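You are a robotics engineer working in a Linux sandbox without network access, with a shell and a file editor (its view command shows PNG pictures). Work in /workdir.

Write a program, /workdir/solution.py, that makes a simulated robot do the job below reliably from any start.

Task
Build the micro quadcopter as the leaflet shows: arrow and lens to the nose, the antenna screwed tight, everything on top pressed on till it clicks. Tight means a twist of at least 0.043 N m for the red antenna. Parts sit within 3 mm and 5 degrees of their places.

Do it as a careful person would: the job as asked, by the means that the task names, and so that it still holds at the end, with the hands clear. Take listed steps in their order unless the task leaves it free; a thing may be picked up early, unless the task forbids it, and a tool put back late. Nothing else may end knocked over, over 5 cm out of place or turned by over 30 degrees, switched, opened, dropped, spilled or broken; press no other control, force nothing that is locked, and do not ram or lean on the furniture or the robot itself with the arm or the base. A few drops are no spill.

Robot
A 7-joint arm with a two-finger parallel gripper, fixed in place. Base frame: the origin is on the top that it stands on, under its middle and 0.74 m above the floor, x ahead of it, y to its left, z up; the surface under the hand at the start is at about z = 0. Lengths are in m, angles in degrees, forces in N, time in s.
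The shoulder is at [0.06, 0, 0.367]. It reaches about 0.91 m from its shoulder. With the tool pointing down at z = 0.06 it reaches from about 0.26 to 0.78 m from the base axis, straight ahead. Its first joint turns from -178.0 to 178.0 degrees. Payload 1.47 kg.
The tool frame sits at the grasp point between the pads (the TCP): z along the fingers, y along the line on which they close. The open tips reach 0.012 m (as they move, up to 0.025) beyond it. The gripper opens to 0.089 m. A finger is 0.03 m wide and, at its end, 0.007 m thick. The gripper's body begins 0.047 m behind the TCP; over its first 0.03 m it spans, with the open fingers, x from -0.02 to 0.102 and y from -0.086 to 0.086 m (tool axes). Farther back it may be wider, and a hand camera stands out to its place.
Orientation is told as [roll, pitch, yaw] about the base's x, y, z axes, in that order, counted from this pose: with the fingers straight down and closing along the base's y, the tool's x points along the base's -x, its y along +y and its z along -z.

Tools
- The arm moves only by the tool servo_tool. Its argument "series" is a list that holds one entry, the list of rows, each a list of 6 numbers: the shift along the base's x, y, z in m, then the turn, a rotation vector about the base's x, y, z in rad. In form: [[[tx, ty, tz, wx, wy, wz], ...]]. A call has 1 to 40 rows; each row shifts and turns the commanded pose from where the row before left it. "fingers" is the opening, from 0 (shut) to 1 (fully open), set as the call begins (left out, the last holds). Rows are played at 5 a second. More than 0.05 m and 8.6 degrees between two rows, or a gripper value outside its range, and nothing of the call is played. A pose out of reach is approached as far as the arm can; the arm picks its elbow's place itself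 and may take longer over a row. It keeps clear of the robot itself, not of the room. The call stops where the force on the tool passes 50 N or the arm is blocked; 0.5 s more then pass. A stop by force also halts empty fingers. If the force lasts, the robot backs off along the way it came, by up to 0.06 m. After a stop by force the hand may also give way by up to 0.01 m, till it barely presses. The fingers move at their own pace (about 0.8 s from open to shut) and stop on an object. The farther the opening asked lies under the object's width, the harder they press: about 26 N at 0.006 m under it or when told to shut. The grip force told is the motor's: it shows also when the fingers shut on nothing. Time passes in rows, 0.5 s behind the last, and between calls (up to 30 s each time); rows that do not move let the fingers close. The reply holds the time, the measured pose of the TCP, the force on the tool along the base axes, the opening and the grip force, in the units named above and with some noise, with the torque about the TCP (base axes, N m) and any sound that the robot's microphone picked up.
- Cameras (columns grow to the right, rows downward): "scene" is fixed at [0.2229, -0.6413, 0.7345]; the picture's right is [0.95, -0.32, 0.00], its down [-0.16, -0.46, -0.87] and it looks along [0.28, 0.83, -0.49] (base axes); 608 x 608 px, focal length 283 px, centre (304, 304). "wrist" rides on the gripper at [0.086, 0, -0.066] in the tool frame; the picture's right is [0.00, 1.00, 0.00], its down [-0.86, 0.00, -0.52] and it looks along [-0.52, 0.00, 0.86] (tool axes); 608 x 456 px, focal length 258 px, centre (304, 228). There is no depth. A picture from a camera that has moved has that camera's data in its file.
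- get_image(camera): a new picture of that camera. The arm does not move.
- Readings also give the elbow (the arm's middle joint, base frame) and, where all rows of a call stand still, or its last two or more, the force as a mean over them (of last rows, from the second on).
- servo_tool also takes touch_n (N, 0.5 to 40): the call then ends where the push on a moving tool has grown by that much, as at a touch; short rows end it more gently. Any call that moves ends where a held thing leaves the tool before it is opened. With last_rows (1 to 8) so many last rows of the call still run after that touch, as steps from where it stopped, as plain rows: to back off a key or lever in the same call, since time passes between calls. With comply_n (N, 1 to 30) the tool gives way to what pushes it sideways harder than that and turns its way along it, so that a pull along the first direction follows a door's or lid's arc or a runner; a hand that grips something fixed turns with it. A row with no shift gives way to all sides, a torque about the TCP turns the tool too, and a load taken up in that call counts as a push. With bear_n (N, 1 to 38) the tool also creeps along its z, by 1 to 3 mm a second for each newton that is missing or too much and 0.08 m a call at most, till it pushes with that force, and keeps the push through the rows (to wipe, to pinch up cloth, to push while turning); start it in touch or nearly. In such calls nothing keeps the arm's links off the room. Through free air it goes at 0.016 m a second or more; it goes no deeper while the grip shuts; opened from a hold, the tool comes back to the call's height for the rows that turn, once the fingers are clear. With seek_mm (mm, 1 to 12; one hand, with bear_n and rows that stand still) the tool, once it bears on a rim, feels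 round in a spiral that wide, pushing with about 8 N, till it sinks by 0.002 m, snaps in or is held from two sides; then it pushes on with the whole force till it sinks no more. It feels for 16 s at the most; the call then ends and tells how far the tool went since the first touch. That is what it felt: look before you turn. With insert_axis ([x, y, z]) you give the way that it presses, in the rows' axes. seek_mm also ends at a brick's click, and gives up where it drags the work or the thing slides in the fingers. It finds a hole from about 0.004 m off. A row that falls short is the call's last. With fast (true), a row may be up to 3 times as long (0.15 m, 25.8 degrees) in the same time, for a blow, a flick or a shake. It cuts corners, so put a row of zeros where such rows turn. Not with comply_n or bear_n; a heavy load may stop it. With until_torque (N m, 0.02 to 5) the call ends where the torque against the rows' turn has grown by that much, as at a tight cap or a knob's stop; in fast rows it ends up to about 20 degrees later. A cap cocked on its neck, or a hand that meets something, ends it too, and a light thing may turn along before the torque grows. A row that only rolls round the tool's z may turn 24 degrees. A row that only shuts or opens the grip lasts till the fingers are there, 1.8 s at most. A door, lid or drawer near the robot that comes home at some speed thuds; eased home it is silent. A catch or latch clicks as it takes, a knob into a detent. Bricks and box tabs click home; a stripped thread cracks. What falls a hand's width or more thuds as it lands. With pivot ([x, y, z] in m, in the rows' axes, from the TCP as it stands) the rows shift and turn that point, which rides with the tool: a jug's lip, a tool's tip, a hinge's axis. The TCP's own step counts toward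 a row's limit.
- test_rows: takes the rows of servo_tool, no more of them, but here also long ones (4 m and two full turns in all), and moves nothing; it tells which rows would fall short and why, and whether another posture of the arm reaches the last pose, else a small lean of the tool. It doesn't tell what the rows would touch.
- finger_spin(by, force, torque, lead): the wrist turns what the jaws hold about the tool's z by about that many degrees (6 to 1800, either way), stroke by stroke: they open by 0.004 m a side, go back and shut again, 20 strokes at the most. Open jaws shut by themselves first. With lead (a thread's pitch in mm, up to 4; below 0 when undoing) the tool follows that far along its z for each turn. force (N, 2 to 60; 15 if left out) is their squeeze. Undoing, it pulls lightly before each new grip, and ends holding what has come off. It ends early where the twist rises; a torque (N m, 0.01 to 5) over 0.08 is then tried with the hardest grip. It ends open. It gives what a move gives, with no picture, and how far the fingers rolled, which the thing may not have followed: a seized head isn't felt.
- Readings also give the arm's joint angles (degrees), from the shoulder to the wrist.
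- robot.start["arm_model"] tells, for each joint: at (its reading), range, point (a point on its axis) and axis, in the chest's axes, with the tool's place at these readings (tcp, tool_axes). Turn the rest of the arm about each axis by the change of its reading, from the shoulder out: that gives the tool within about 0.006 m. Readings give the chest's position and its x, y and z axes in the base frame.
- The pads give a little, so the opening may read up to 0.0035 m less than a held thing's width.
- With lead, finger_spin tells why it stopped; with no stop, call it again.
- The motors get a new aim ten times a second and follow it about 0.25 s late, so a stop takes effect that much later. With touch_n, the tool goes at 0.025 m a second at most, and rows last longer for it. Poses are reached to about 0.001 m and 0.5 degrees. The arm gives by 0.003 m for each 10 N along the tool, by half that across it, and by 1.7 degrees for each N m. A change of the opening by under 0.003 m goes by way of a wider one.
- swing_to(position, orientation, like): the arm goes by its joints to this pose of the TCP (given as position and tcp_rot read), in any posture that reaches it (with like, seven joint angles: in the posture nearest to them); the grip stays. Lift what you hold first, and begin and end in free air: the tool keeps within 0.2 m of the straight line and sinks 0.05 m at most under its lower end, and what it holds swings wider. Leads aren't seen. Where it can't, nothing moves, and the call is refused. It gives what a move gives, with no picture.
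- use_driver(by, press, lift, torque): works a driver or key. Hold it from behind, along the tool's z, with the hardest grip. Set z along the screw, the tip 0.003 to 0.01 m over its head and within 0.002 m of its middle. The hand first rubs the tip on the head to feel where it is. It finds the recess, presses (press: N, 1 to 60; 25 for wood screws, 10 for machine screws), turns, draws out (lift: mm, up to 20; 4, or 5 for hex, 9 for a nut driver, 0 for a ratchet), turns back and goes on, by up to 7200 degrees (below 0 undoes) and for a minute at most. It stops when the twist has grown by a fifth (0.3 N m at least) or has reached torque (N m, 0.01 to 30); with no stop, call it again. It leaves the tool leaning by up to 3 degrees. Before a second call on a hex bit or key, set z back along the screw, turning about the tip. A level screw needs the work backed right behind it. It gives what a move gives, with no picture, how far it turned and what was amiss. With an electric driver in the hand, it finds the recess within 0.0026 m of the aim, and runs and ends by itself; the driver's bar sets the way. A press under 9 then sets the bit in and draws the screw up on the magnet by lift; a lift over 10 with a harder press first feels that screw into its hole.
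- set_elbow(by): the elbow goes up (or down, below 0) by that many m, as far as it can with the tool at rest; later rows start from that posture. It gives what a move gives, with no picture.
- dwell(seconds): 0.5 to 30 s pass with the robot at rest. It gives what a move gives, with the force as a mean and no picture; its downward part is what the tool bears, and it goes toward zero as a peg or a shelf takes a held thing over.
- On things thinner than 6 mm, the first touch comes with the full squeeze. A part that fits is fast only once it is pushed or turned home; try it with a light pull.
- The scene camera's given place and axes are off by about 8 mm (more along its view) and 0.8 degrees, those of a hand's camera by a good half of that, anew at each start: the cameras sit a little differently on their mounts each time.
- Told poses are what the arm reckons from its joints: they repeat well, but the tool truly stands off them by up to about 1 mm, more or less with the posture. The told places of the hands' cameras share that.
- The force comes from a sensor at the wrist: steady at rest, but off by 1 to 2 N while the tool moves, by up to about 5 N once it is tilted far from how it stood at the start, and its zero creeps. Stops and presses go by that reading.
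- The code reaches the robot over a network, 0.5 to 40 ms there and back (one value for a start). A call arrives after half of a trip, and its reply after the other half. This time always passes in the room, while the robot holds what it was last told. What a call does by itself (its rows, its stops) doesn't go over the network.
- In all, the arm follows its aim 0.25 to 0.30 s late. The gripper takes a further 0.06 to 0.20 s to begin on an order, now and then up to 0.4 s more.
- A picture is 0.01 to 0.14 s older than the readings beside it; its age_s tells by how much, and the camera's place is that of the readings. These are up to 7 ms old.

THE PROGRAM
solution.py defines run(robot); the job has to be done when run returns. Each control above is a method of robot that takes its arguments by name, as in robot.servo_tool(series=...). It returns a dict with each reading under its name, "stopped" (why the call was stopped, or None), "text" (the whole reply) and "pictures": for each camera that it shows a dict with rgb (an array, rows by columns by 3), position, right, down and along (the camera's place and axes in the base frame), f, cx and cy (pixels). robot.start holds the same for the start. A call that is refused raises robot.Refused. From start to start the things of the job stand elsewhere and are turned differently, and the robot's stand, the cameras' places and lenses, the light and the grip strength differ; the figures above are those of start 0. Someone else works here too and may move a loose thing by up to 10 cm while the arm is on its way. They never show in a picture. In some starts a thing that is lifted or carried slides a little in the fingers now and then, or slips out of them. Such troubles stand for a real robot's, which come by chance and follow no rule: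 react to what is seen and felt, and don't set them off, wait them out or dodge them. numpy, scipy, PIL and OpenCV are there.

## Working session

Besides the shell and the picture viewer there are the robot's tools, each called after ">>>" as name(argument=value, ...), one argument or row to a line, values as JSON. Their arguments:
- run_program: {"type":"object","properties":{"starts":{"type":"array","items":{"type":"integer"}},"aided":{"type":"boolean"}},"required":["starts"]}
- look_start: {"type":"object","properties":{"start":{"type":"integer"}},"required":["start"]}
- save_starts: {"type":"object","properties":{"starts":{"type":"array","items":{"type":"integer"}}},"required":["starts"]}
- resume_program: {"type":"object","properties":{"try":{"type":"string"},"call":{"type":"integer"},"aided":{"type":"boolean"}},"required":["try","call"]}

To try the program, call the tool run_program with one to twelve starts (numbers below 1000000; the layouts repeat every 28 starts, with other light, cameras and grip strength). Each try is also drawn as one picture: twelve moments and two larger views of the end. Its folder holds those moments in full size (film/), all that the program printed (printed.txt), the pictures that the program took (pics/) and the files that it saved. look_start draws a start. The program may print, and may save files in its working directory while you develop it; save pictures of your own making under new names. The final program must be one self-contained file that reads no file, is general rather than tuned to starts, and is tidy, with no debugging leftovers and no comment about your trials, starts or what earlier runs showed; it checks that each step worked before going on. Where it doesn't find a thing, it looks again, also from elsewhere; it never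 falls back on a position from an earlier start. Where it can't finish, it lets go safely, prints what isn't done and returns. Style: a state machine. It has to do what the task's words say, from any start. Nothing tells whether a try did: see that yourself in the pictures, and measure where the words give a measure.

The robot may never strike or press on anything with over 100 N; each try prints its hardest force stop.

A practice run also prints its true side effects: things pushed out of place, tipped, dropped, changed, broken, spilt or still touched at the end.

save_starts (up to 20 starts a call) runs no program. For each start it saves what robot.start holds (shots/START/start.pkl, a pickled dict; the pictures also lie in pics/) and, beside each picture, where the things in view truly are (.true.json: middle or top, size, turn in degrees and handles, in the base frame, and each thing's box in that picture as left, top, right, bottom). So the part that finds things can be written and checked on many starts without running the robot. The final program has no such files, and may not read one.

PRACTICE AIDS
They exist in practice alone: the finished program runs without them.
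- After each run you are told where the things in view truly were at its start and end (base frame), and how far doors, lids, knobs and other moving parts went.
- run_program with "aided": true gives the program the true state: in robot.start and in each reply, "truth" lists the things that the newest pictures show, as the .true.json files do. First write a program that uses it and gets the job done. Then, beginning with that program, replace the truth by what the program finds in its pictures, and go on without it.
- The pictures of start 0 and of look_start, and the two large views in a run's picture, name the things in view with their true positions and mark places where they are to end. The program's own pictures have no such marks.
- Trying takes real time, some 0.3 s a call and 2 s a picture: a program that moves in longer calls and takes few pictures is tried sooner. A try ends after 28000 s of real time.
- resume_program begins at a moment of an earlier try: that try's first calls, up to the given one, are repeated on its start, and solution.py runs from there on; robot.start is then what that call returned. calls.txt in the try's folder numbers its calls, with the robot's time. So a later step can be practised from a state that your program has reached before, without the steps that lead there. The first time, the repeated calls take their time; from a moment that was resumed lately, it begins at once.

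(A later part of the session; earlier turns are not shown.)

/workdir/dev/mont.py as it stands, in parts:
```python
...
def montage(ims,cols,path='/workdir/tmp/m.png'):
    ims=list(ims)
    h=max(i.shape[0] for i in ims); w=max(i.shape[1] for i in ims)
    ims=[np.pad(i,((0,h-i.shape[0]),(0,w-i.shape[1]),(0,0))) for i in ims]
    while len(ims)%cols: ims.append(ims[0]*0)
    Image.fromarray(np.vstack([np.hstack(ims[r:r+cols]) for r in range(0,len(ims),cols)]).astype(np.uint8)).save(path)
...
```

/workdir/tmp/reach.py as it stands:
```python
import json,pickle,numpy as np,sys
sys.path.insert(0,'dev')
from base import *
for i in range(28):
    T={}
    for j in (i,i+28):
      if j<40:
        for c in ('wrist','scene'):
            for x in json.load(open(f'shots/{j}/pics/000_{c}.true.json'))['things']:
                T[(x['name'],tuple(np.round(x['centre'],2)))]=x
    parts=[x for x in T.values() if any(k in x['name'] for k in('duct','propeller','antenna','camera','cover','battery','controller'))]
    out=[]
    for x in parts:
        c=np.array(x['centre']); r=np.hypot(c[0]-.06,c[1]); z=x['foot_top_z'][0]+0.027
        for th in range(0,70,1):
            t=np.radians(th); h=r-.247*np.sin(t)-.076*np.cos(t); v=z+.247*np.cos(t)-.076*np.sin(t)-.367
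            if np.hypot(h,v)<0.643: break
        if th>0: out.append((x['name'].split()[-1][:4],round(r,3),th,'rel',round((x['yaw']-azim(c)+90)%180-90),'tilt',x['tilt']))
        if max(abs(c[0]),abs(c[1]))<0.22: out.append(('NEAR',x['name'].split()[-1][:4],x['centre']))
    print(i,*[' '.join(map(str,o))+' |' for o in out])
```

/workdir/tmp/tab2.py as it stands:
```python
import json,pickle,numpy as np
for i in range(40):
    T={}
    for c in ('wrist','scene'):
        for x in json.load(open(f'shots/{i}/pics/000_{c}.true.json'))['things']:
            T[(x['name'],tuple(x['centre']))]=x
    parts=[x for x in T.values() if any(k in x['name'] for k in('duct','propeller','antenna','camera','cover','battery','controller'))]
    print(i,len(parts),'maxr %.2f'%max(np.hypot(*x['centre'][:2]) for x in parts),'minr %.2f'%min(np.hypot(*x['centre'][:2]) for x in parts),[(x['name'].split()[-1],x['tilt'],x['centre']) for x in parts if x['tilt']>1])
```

View /workdir/tmp/m.png

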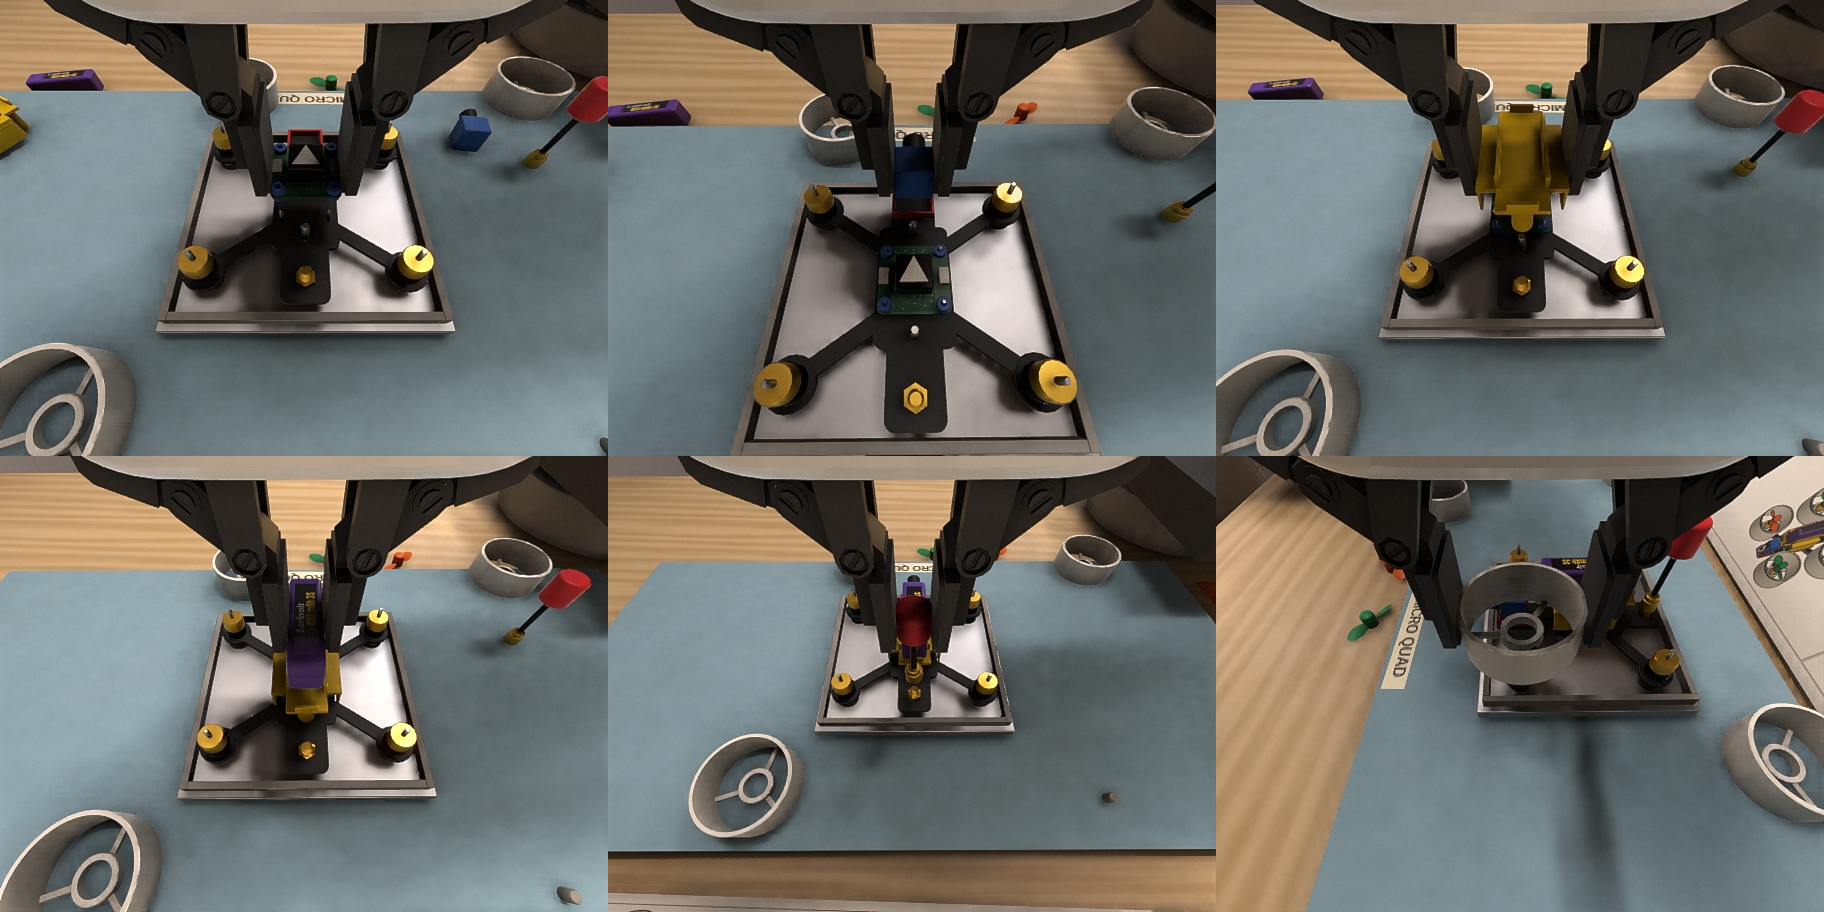

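View /workdir/tmp/m2.png

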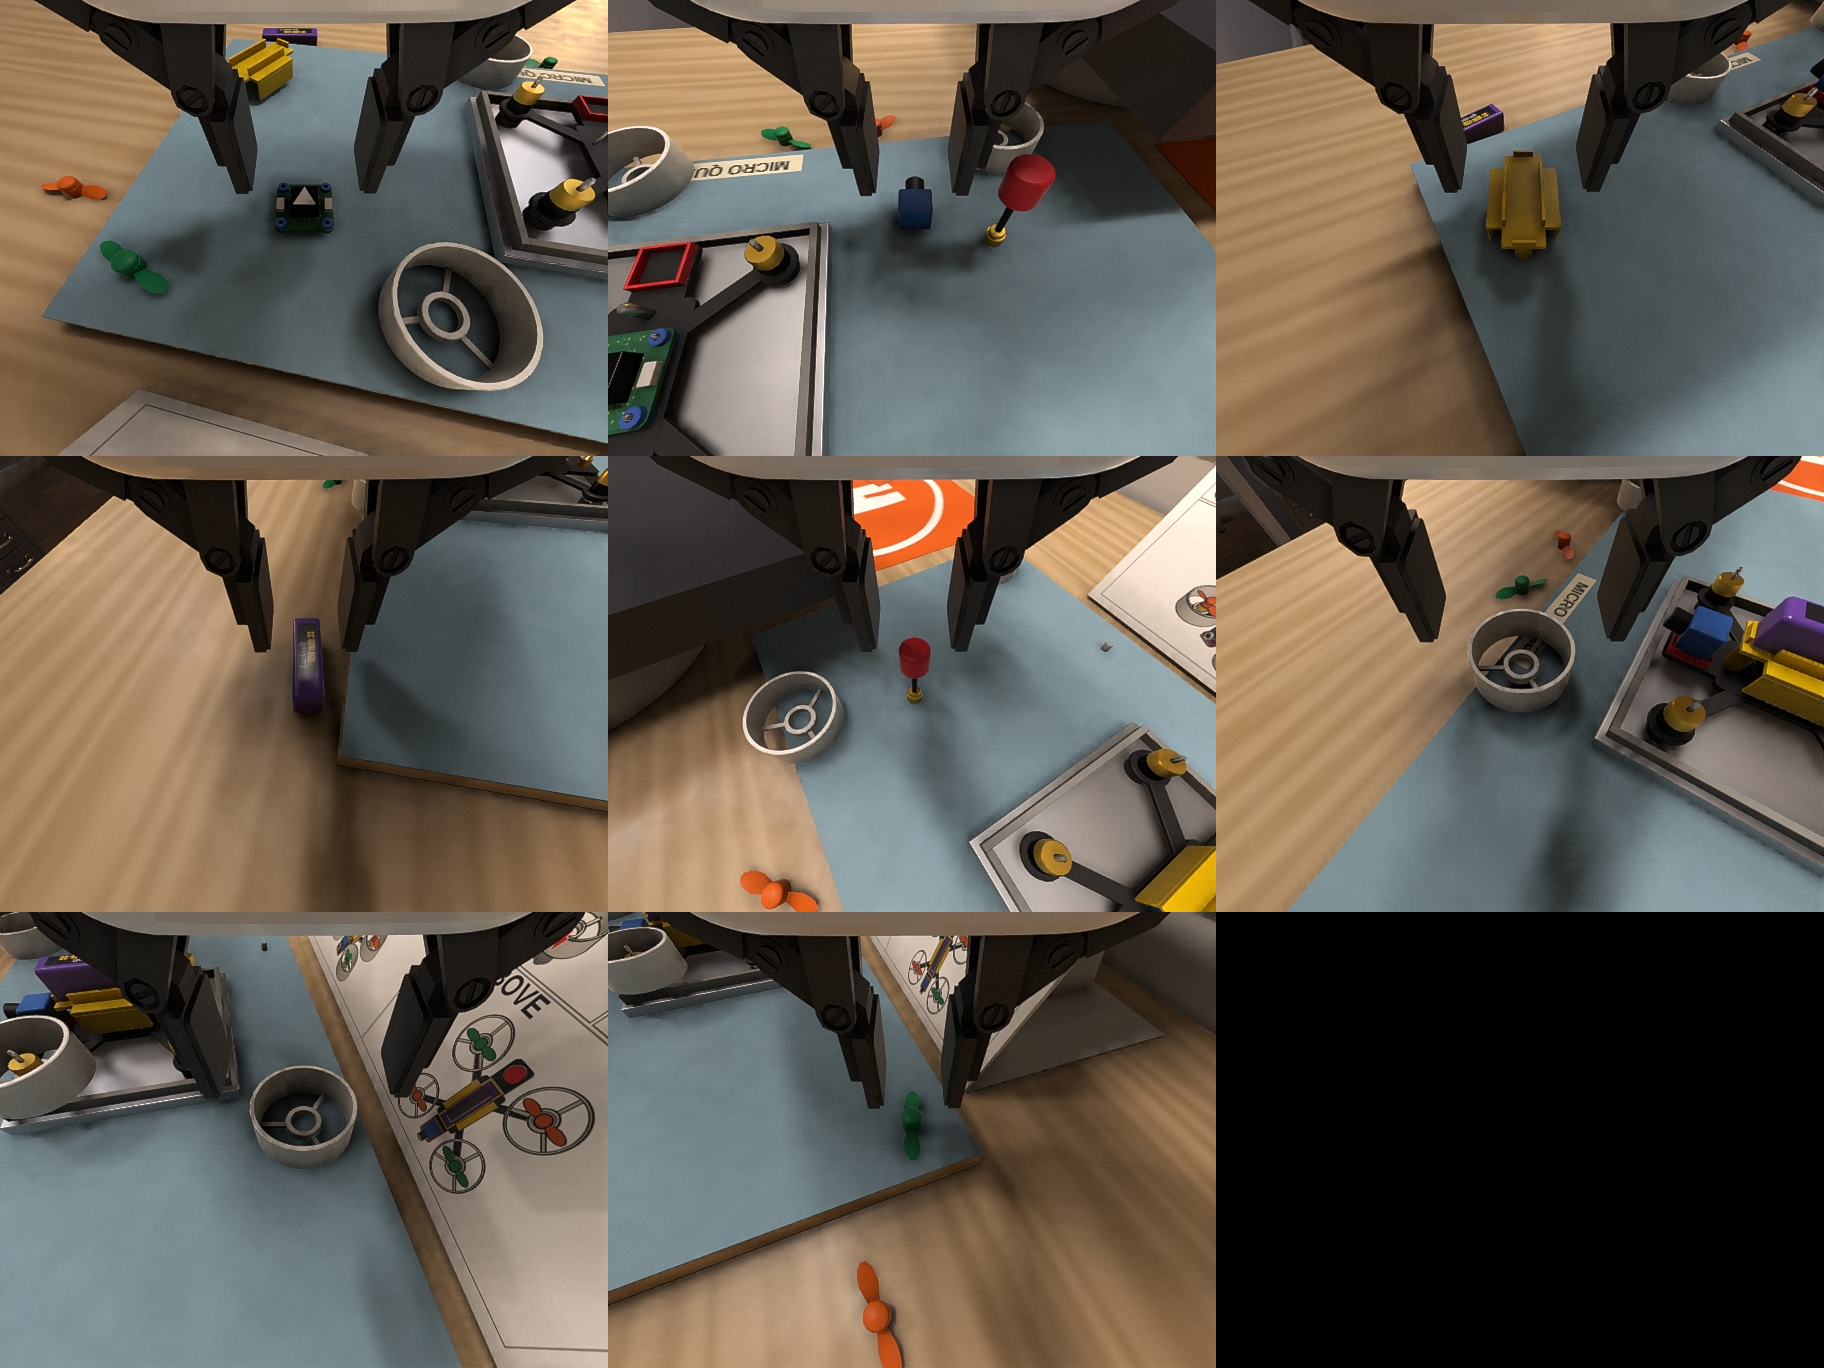

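```bash
cd /workdir; python tmp/tab2.py | head -28 | sed "s/'//g"; python tmp/reach.py; cat runs/007_start0/printed.txt | cut -c1-220 | tail -40
```

```text
0 13 maxr 0.79 minr 0.24 []
1 13 maxr 0.82 minr 0.27 [(duct, 26, [0.241, 0.124, 0.023]), (propeller, 47, [0.46, 0.133, 0.02])]
2 11 maxr 0.73 minr 0.24 [(antenna, 91, [0.175, 0.16, 0.027])]
3 13 maxr 0.84 minr 0.23 [(duct, 37, [0.782, 0.31, 0.026]), (duct, 28, [0.451, 0.343, 0.023])]
4 13 maxr 0.85 minr 0.27 [(cover, 31, [0.687, 0.436, 0.021]), (battery, 180, [0.765, 0.159, 0.01]), (duct, 19, [0.322, 0.11, 0.02])]
5 12 maxr 0.84 minr 0.28 [(duct, 35, [0.305, 0.131, 0.025])]
6 13 maxr 0.88 minr 0.31 []
7 13 maxr 0.84 minr 0.31 [(cover, 29, [0.723, 0.068, 0.017]), (duct, 20, [0.425, 0.063, 0.02])]
8 13 maxr 0.78 minr 0.24 []
9 13 maxr 0.78 minr 0.28 [(cover, 29, [0.476, 0.117, 0.017])]
10 13 maxr 0.84 minr 0.36 [(controller, 32, [0.505, 0.131, 0.017]), (battery, 90, [0.791, 0.156, 0.009]), (duct, 24, [0.335, 0.121, 0.022]), (propeller, 90, [0.582, 0.115, 0.006])]
11 13 maxr 0.84 minr 0.32 [(duct, 26, [0.342, 0.074, 0.023])]
12 13 maxr 0.79 minr 0.27 [(propeller, 90, [0.576, 0.101, 0.006])]
13 13 maxr 0.84 minr 0.27 [(battery, 32, [0.501, 0.077, 0.021])]
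14 13 maxr 0.81 minr 0.37 [(cover, 29, [0.781, 0.219, 0.017])]
15 13 maxr 0.88 minr 0.28 [(cover, 10, [0.793, 0.138, 0.013]), (duct, 27, [0.502, 0.076, 0.023])]
16 13 maxr 0.84 minr 0.28 []
17 13 maxr 0.78 minr 0.35 [(cover, 48, [0.518, 0.114, 0.024]), (battery, 90, [0.701, 0.114, 0.009]), (propeller, 158, [0.615, 0.119, 0.007])]
18 13 maxr 0.80 minr 0.27 [(cover, 24, [0.687, 0.407, 0.023]), (duct, 31, [0.236, 0.129, 0.024])]
19 13 maxr 0.83 minr 0.28 [(controller, 31, [0.474, 0.129, 0.016]), (cover, 29, [0.741, 0.38, 0.017]), (propeller, 33, [0.534, 0.126, 0.015])]
20 13 maxr 0.81 minr 0.24 [(controller, 32, [0.632, 0.131, 0.017]), (duct, 24, [0.342, 0.122, 0.022]), (propeller, 90, [0.672, 0.23, 0.006])]
21 13 maxr 0.86 minr 0.32 [(camera, 179, [0.828, 0.128, 0.01]), (duct, 32, [0.521, 0.129, 0.024]), (duct, 32, [0.175, 0.375, 0.025])]
22 13 maxr 0.79 minr 0.29 [(cover, 4, [0.737, 0.057, 0.013])]
23 13 maxr 0.67 minr 0.32 [(controller, 11, [0.525, 0.147, 0.023]), (cover, 9, [0.385, 0.145, 0.028])]
24 13 maxr 0.77 minr 0.26 [(duct, 29, [0.073, 0.313, 0.024])]
25 13 maxr 0.79 minr 0.23 [(controller, 180, [0.288, -0.705, 0.007]), (cover, 5, [0.112, -0.466, 0.013]), (duct, 20, [0.115, -0.353, 0.02])]
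26 13 maxr 0.83 minr 0.29 [(duct, 34, [0.261, 0.131, 0.025]), (duct, 31, [0.354, 0.129, 0.025])]
27 13 maxr 0.74 minr 0.25 [(cover, 38, [0.58, 0.137, 0.027]), (duct, 31, [0.075, 0.364, 0.025]), (propeller, 90, [0.471, 0.107, 0.006])]
0 NEAR duct [0.187, 0.154, 0.029] | prop 0.739 7 rel -26 tilt 0 |
1 cove 0.761 13 rel 85 tilt 0 |
2 NEAR ante [0.175, 0.16, 0.027] |
3 duct 0.786 21 rel -40 tilt 37 |
4 cont 0.799 26 rel 30 tilt 0 | cove 0.764 14 rel 76 tilt 31 | batt 0.723 3 rel -10 tilt 180 |
5 cove 0.784 20 rel 63 tilt 0 | NEAR duct [0.185, 0.205, 0.029] | prop 0.748 10 rel 63 tilt 0 |
6 prop 0.821 36 rel 69 tilt 0 |
7 came 0.76 13 rel 90 tilt 0 | prop 0.784 20 rel 82 tilt 0 | prop 0.79 21 rel 86 tilt 0 |
8 prop 0.721 3 rel 39 tilt 0 |
9 NEAR duct [0.185, 0.205, 0.029] | prop 0.73 4 rel -38 tilt 0 | prop 0.714 1 rel -36 tilt 0 |
10 cove 0.717 1 rel 22 tilt 0 | batt 0.747 9 rel -21 tilt 90 | prop 0.782 19 rel -26 tilt 0 |
11 cont 0.724 3 rel -13 tilt 0 | prop 0.778 17 rel -63 tilt 0 | prop 0.783 19 rel 62 tilt 0 |
12 batt 0.739 7 rel -15 tilt 0 |
13 prop 0.781 19 rel 28 tilt 0 | prop 0.754 10 rel 55 tilt 0 |
14 cove 0.754 11 rel -14 tilt 29 |
15 cont 0.77 15 rel -61 tilt 0 | cove 0.746 9 rel 47 tilt 10 | prop 0.826 38 rel 26 tilt 0 |
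16 came 0.764 14 rel -63 tilt 0 | NEAR duct [0.185, 0.205, 0.029] | prop 0.791 22 rel 9 tilt 0 |
17 prop 0.719 2 rel -15 tilt 0 | prop 0.724 3 rel 49 tilt 0 |
18 cove 0.748 10 rel 58 tilt 24 |
19 cove 0.78 19 rel -1 tilt 29 | NEAR duct [0.185, 0.205, 0.029] |
20 NEAR ante [0.166, 0.174, 0.048] | prop 0.756 12 rel -70 tilt 0 |
21 came 0.779 18 rel -84 tilt 179 | prop 0.806 28 rel 78 tilt 0 | prop 0.796 23 rel 44 tilt 0 |
22 prop 0.74 7 rel 66 tilt 0 |
23
24 NEAR ante [0.194, 0.209, 0.048] |
25 cont 0.741 8 rel -7 tilt 180 | NEAR duct [0.205, -0.135, 0.029] | NEAR duct [0.093, -0.21, 0.011] | prop 0.771 16 rel 46 tilt 0 |
26 prop 0.775 17 rel -14 tilt 0 |
27 NEAR ante [0.182, 0.202, 0.048] |
[0.4 0.5 0.5] cmd -9.0 [-5.7 -6.6 20.4] [-0.3, 0.07, -0.04] 0.0564 {}
[0.8 0.6 0.3] cmd -10.0 [-6.6 -7.4 22.9] [-0.31, 0.06, -0.04] 0.0564 {}
 pull [0.8 0.6 0.3] [-6.  -6.7 20.5] {}
 pull [0.8 0.6 0.3] [-5.3 -6.1 17.9] {}
 pull [0.8 0.6 0.4] [-3.9 -4.3 13.1] {}
 pull [0.8 0.5 0.4] [-3.3 -3.6 10.5] {}
 pull [0.8 0.5 0.5] [-2.  -1.9  5.4] {}
 pull [0.8 0.4 0.5] [-1.1 -1.2  2.8] {}
 pull [0.5 0.3 1.1] [ 0.1 -0.2 -1.6] {}
[{'name': 'white duct', 'centre': [0.187, 0.154, 0.029], 'size': [0.058, 0.057, 0.022], 'yaw': 162.0, 'tilt': 0, 'foot_top_z': [0.018, 0.04]}, {'name': 'white duct', 'centre': [0.115, 0.376, 0.029], 'size': [0.058, 0.057
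== green propeller
at [0.2 0.9 0.4] [-0.3, -0.8, -0.3] {}
grip 0.0119 26.1 [-0.4, -0.5, 0.2] {'mean force': [-0.4, -0.48, 0.15]}
stopped stopped in row 6: the held thing left the tool; the commanded pose is now the measured one
[0.9 0.9 8.9] cmd 8.0 [-0.5  0.   0. ] [0.07, -0.09, 0.01] 0.0 {}
[0.7 0.8 7.9] cmd 7.0 [-0.3 -0.2 -0.1] [0.09, -0.07, -0.01] 0.0 {}
[0.8 1.  6.7] cmd 6.0 [-0.3 -0.5  0. ] [0.14, -0.07, 0.0] 0.0 {}
[0.8 0.9 5.5] cmd 5.0 [-0.4  0.  -0.2] [0.07, -0.09, -0.01] 0.0 {}
[1.  1.1 3.7] cmd 3.0 [-0.2 -0.1  0. ] [0.08, -0.05, 0.01] 0.0 {}
[1.  1.  2.7] cmd 2.0 [-0.2  0.1 -0.2] [0.06, -0.05, 0.0] 0.0 {}
[1.2 1.1 2.3] cmd 1.0 [-0.4 -0.2  1. ] [0.05, -0.04, 0.0] 0.0 {}
[1.2 1.1 2.2] cmd 0.0 [-0.9 -0.4  2.1] [0.05, -0.06, 0.0] 0.0 {}
[1.2 1.2 2.1] cmd -1.0 [-1.5 -1.   4.4] [0.04, -0.01, 0.01] 0.0 {}
[1.2 1.2 2. ] cmd -2.0 [-0.2 -0.3  5.7] [0.02, -0.03, 0.0] 0.0 {}
[1.2 1.2 2. ] cmd -3.0 [-1.1 -0.7  8. ] [-0.01, -0.02, 0.0] 0.0 {}
[1.2 1.2 1.9] cmd -4.0 [-1.8 -1.6 10.7] [0.01, 0.04, 0.0] 0.0 {}
[1.3 1.2 1.8] cmd -5.0 [-2.9 -2.1 13.1] [-0.04, 0.02, 0.0] 0.0 {}
[1.7 1.2 1.8] cmd -6.0 [-3.6 -2.7 15.6] [-0.05, 0.02, 0.0] 0.0 {}
[2.  0.8 1.7] cmd -7.0 [-4.1 -3.4 17.5] [-0.05, 0.06, -0.01] 0.0 {}
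[2.2 0.8 1.7] cmd -8.0 [-4.3 -4.4 19.8] [-0.07, 0.06, 0.0] 0.0 {}
[2.8 0.9 1.4] cmd -9.0 [-4.7 -5.2 21.9] [-0.04, 0.07, 0.01] 0.0 {}
[3.5 1.  1.7] cmd -10.0 [-4.7 -5.5 23.7] [-0.08, 0.09, 0.01] 0.0 {}
 pull [2.9 1.2 1.6] [-4.1 -4.8 19.9] {}
 pull [2.5 1.2 1.6] [-4.4 -3.8 18.2] {}
 pull [1.8 1.1 1.6] [-3.9 -3.2 15.7] {}
 pull [1.4 1.1 1.7] [-3.1 -1.8 11.2] {}
 pull [1.3 1.1 1.7] [-1.7 -1.3  8.3] {}
 pull [1.3 1.1 1.9] [0.1 0.  3.5] {}
 pull [0.9 1.2 2.2] [0.9 0.7 1.6] {}
[{'name': 'green propeller', 'centre': [0.348, 0.107, 0.007], 'size': [0.049, 0.012, 0.013], 'yaw': -30.0, 'tilt': 0, 'foot_top_z': [0.0, 0.013]}, {'name': 'green propeller', 'centre': [0.472, 0.353, 0.024], 'size': [0.0
```

```bash
cd /workdir; cat > tmp/v8.py <<'E'
import sys,pickle; sys.path.insert(0,'dev')
from mont import *
ims=[pickle.load(open(f'shots/{i}/start.pkl','rb'))['pictures']['wrist']['rgb'] for i in range(1,13)]
montage(ims,3)
ims=[pickle.load(open(f'shots/{i}/start.pkl','rb'))['pictures']['scene']['rgb'] for i in range(1,10)]
montage(ims,3,'/workdir/tmp/m2.png')
for i in range(40):
    s=pickle.load(open(f'shots/{i}/start.pkl','rb')); p=s['pictures']['scene']; w=s['pictures']['wrist']
    print(i,s['position'],s['tcp_rot'],p['rgb'].shape,np.round(p['position'],2),np.round(p['along'],2),round(p['f']),w['rgb'].shape,round(w['f']))
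E
python tmp/v8.py
```

```text
0 [0.2432, 0.4276, 0.3767] [0.0, 0.0, -0.1] (608, 608, 3) [ 0.22 -0.64  0.73] [ 0.28  0.83 -0.49] 283 (456, 608, 3) 258
1 [0.367, 0.1366, 0.3686] [0.0, 0.0, -0.1] (608, 608, 3) [ 1.01 -0.17  0.68] [-0.64  0.44 -0.63] 666 (456, 608, 3) 258
2 [0.3355, 0.1416, 0.3304] [0.0, 0.1, -0.2] (608, 608, 3) [ 0.57 -0.18  1.33] [-0.11  0.27 -0.96] 835 (456, 608, 3) 258
3 [0.4516, -0.103, 0.302] [0.0, -0.1, 0.1] (608, 608, 3) [0.42 0.67 1.34] [ 0.02 -0.37 -0.93] 835 (456, 608, 3) 258
4 [0.3004, 0.3254, 0.3562] [0.0, 0.0, 0.0] (608, 608, 3) [ 0.48 -0.09  1.02] [ 0.04  0.25 -0.97] 689 (456, 608, 3) 258
5 [0.4545, 0.2796, 0.324] [0.0, 0.2, 0.0] (608, 608, 3) [ 0.39 -0.13  1.37] [ 0.08  0.22 -0.97] 835 (456, 608, 3) 258
6 [0.4365, 0.3079, 0.34] [0.0, 0.0, -0.1] (608, 608, 3) [ 0.51 -0.08  1.02] [-0.    0.23 -0.97] 680 (456, 608, 3) 258
7 [0.2194, 0.3263, 0.3088] [-0.1, 0.0, 0.0] (608, 608, 3) [ 0.58 -0.13  1.02] [-0.06  0.29 -0.96] 654 (456, 608, 3) 258
8 [0.2922, -0.2206, 0.355] [0.0, 0.0, 0.0] (608, 608, 3) [ 0.36 -0.37  1.03] [ 0.07  0.27 -0.96] 666 (456, 608, 3) 258
9 [0.1432, 0.3266, 0.2939] [0.0, 0.0, 0.0] (608, 608, 3) [ 0.61 -0.07  0.96] [-0.15  0.34 -0.93] 712 (456, 608, 3) 258
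10 [0.2458, 0.3453, 0.2982] [0.0, 0.0, 0.0] (608, 608, 3) [0.51 0.05 1.03] [ 0.01  0.12 -0.99] 669 (456, 608, 3) 258
11 [0.4573, 0.071, 0.3543] [0.0, 0.0, -0.1] (608, 608, 3) [ 0.78 -0.1   0.96] [-0.3   0.21 -0.93] 607 (456, 608, 3) 258
12 [0.2524, 0.4438, 0.3282] [0.0, 0.0, -0.1] (608, 608, 3) [ 0.57 -0.11  0.96] [-0.14  0.42 -0.9 ] 636 (456, 608, 3) 258
13 [0.4565, 0.0773, 0.3477] [0.0, 0.0, 0.0] (608, 608, 3) [ 0.67 -0.05  1.04] [-0.17  0.2  -0.97] 614 (456, 608, 3) 258
14 [0.3899, 0.2044, 0.3742] [0.0, 0.0, 0.0] (608, 608, 3) [0.95 0.02 0.85] [-0.52  0.2  -0.83] 647 (456, 608, 3) 258
15 [0.3562, 0.2924, 0.2992] [0.0, 0.1, 0.0] (608, 608, 3) [ 0.76 -0.05  1.04] [-0.17  0.17 -0.97] 628 (456, 608, 3) 258
16 [0.4448, -0.1268, 0.3771] [0.0, 0.1, 0.0] (608, 608, 3) [ 0.68 -0.04  1.02] [-0.24  0.31 -0.92] 752 (456, 608, 3) 258
17 [0.4586, -0.0632, 0.3439] [0.1, 0.0, 0.0] (608, 608, 3) [0.61 0.02 1.02] [-0.09  0.19 -0.98] 571 (456, 608, 3) 258
18 [0.2724, 0.2823, 0.3372] [0.0, 0.0, -0.1] (608, 608, 3) [ 0.49 -0.09  0.98] [-0.08  0.34 -0.94] 598 (456, 608, 3) 258
19 [0.4103, 0.3417, 0.3477] [0.0, 0.0, -0.1] (608, 608, 3) [ 0.9  -0.3   0.78] [-0.49  0.53 -0.7 ] 600 (456, 608, 3) 258
20 [0.3196, 0.2207, 0.2828] [0.0, 0.0, 0.1] (608, 608, 3) [0.76 0.02 0.98] [-0.36  0.15 -0.92] 655 (456, 608, 3) 258
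21 [0.4566, -0.0736, 0.286] [0.0, 0.1, 0.0] (608, 608, 3) [ 0.73 -0.06  1.  ] [-0.27  0.25 -0.93] 539 (456, 608, 3) 258
22 [0.2739, 0.2376, 0.3066] [0.0, 0.0, -0.1] (608, 608, 3) [ 0.54 -0.1   1.02] [-0.03  0.21 -0.98] 651 (456, 608, 3) 258
23 [0.1768, 0.4296, 0.2914] [0.0, 0.0, -0.1] (608, 608, 3) [ 0.4  -0.03  1.01] [-0.04  0.23 -0.97] 654 (456, 608, 3) 258
24 [0.366, 0.1234, 0.3789] [0.0, 0.0, 0.0] (608, 608, 3) [ 0.31 -0.17  1.37] [ 0.07  0.28 -0.96] 835 (456, 608, 3) 258
25 [-0.0937, -0.3452, 0.3341] [0.0, 0.0, 0.1] (608, 608, 3) [-0.01 -0.58  1.02] [ 0.17  0.12 -0.98] 587 (456, 608, 3) 258
26 [0.3451, 0.0865, 0.3494] [0.0, 0.0, 0.0] (608, 608, 3) [ 0.75 -0.11  1.34] [-0.22  0.21 -0.95] 820 (456, 608, 3) 258
27 [0.3324, 0.2976, 0.2882] [0.0, 0.0, 0.1] (608, 608, 3) [ 0.73 -0.26  0.85] [-0.37  0.5  -0.78] 767 (456, 608, 3) 258
28 [0.3767, 0.1072, 0.3415] [0.0, 0.0, 0.0] (608, 608, 3) [0.27 0.02 1.04] [ 0.12  0.15 -0.98] 533 (456, 608, 3) 258
29 [0.3768, 0.3693, 0.3283] [0.0, 0.0, -0.2] (608, 608, 3) [ 0.36 -0.03  0.99] [ 0.1   0.28 -0.95] 708 (456, 608, 3) 258
30 [0.4345, -0.1603, 0.362] [-0.1, -0.1, -0.1] (608, 608, 3) [ 0.65 -0.01  0.98] [-0.29  0.17 -0.94] 606 (456, 608, 3) 258
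31 [0.3202, 0.3497, 0.331] [0.0, 0.0, 0.0] (608, 608, 3) [0.33 0.38 1.06] [ 0.12 -0.17 -0.98] 651 (456, 608, 3) 258
32 [0.2569, 0.3286, 0.3189] [0.0, 0.0, -0.1] (608, 608, 3) [ 0.36 -0.16  0.99] [ 0.18  0.37 -0.91] 632 (456, 608, 3) 258
33 [0.4337, -0.161, 0.328] [0.0, -0.1, -0.1] (608, 608, 3) [ 0.43 -0.04  1.04] [ 0.07  0.23 -0.97] 680 (456, 608, 3) 258
34 [0.5035, 0.0319, 0.3405] [0.0, 0.0, 0.0] (608, 608, 3) [ 0.8  -0.05  0.97] [-0.34  0.21 -0.92] 634 (456, 608, 3) 258
35 [0.4245, 0.3239, 0.3273] [0.0, 0.0, 0.0] (608, 608, 3) [ 0.43 -0.04  1.02] [ 0.1   0.13 -0.99] 559 (456, 608, 3) 258
36 [0.3323, -0.3584, 0.3416] [0.0, 0.0, 0.0] (608, 608, 3) [ 0.38 -0.35  1.03] [ 0.06  0.33 -0.94] 663 (456, 608, 3) 258
37 [0.415, 0.2032, 0.3731] [-0.1, 0.0, 0.0] (608, 608, 3) [0.56 0.03 0.99] [-0.08  0.22 -0.97] 701 (456, 608, 3) 258
38 [0.2579, 0.4114, 0.3229] [0.0, 0.0, -0.1] (608, 608, 3) [0.73 0.01 0.99] [-0.23  0.19 -0.95] 525 (456, 608, 3) 258
39 [0.4446, -0.1288, 0.3625] [0.0, 0.0, 0.0] (608, 608, 3) [0.5  0.01 1.02] [ 0.07  0.15 -0.99] 653 (456, 608, 3) 258
```

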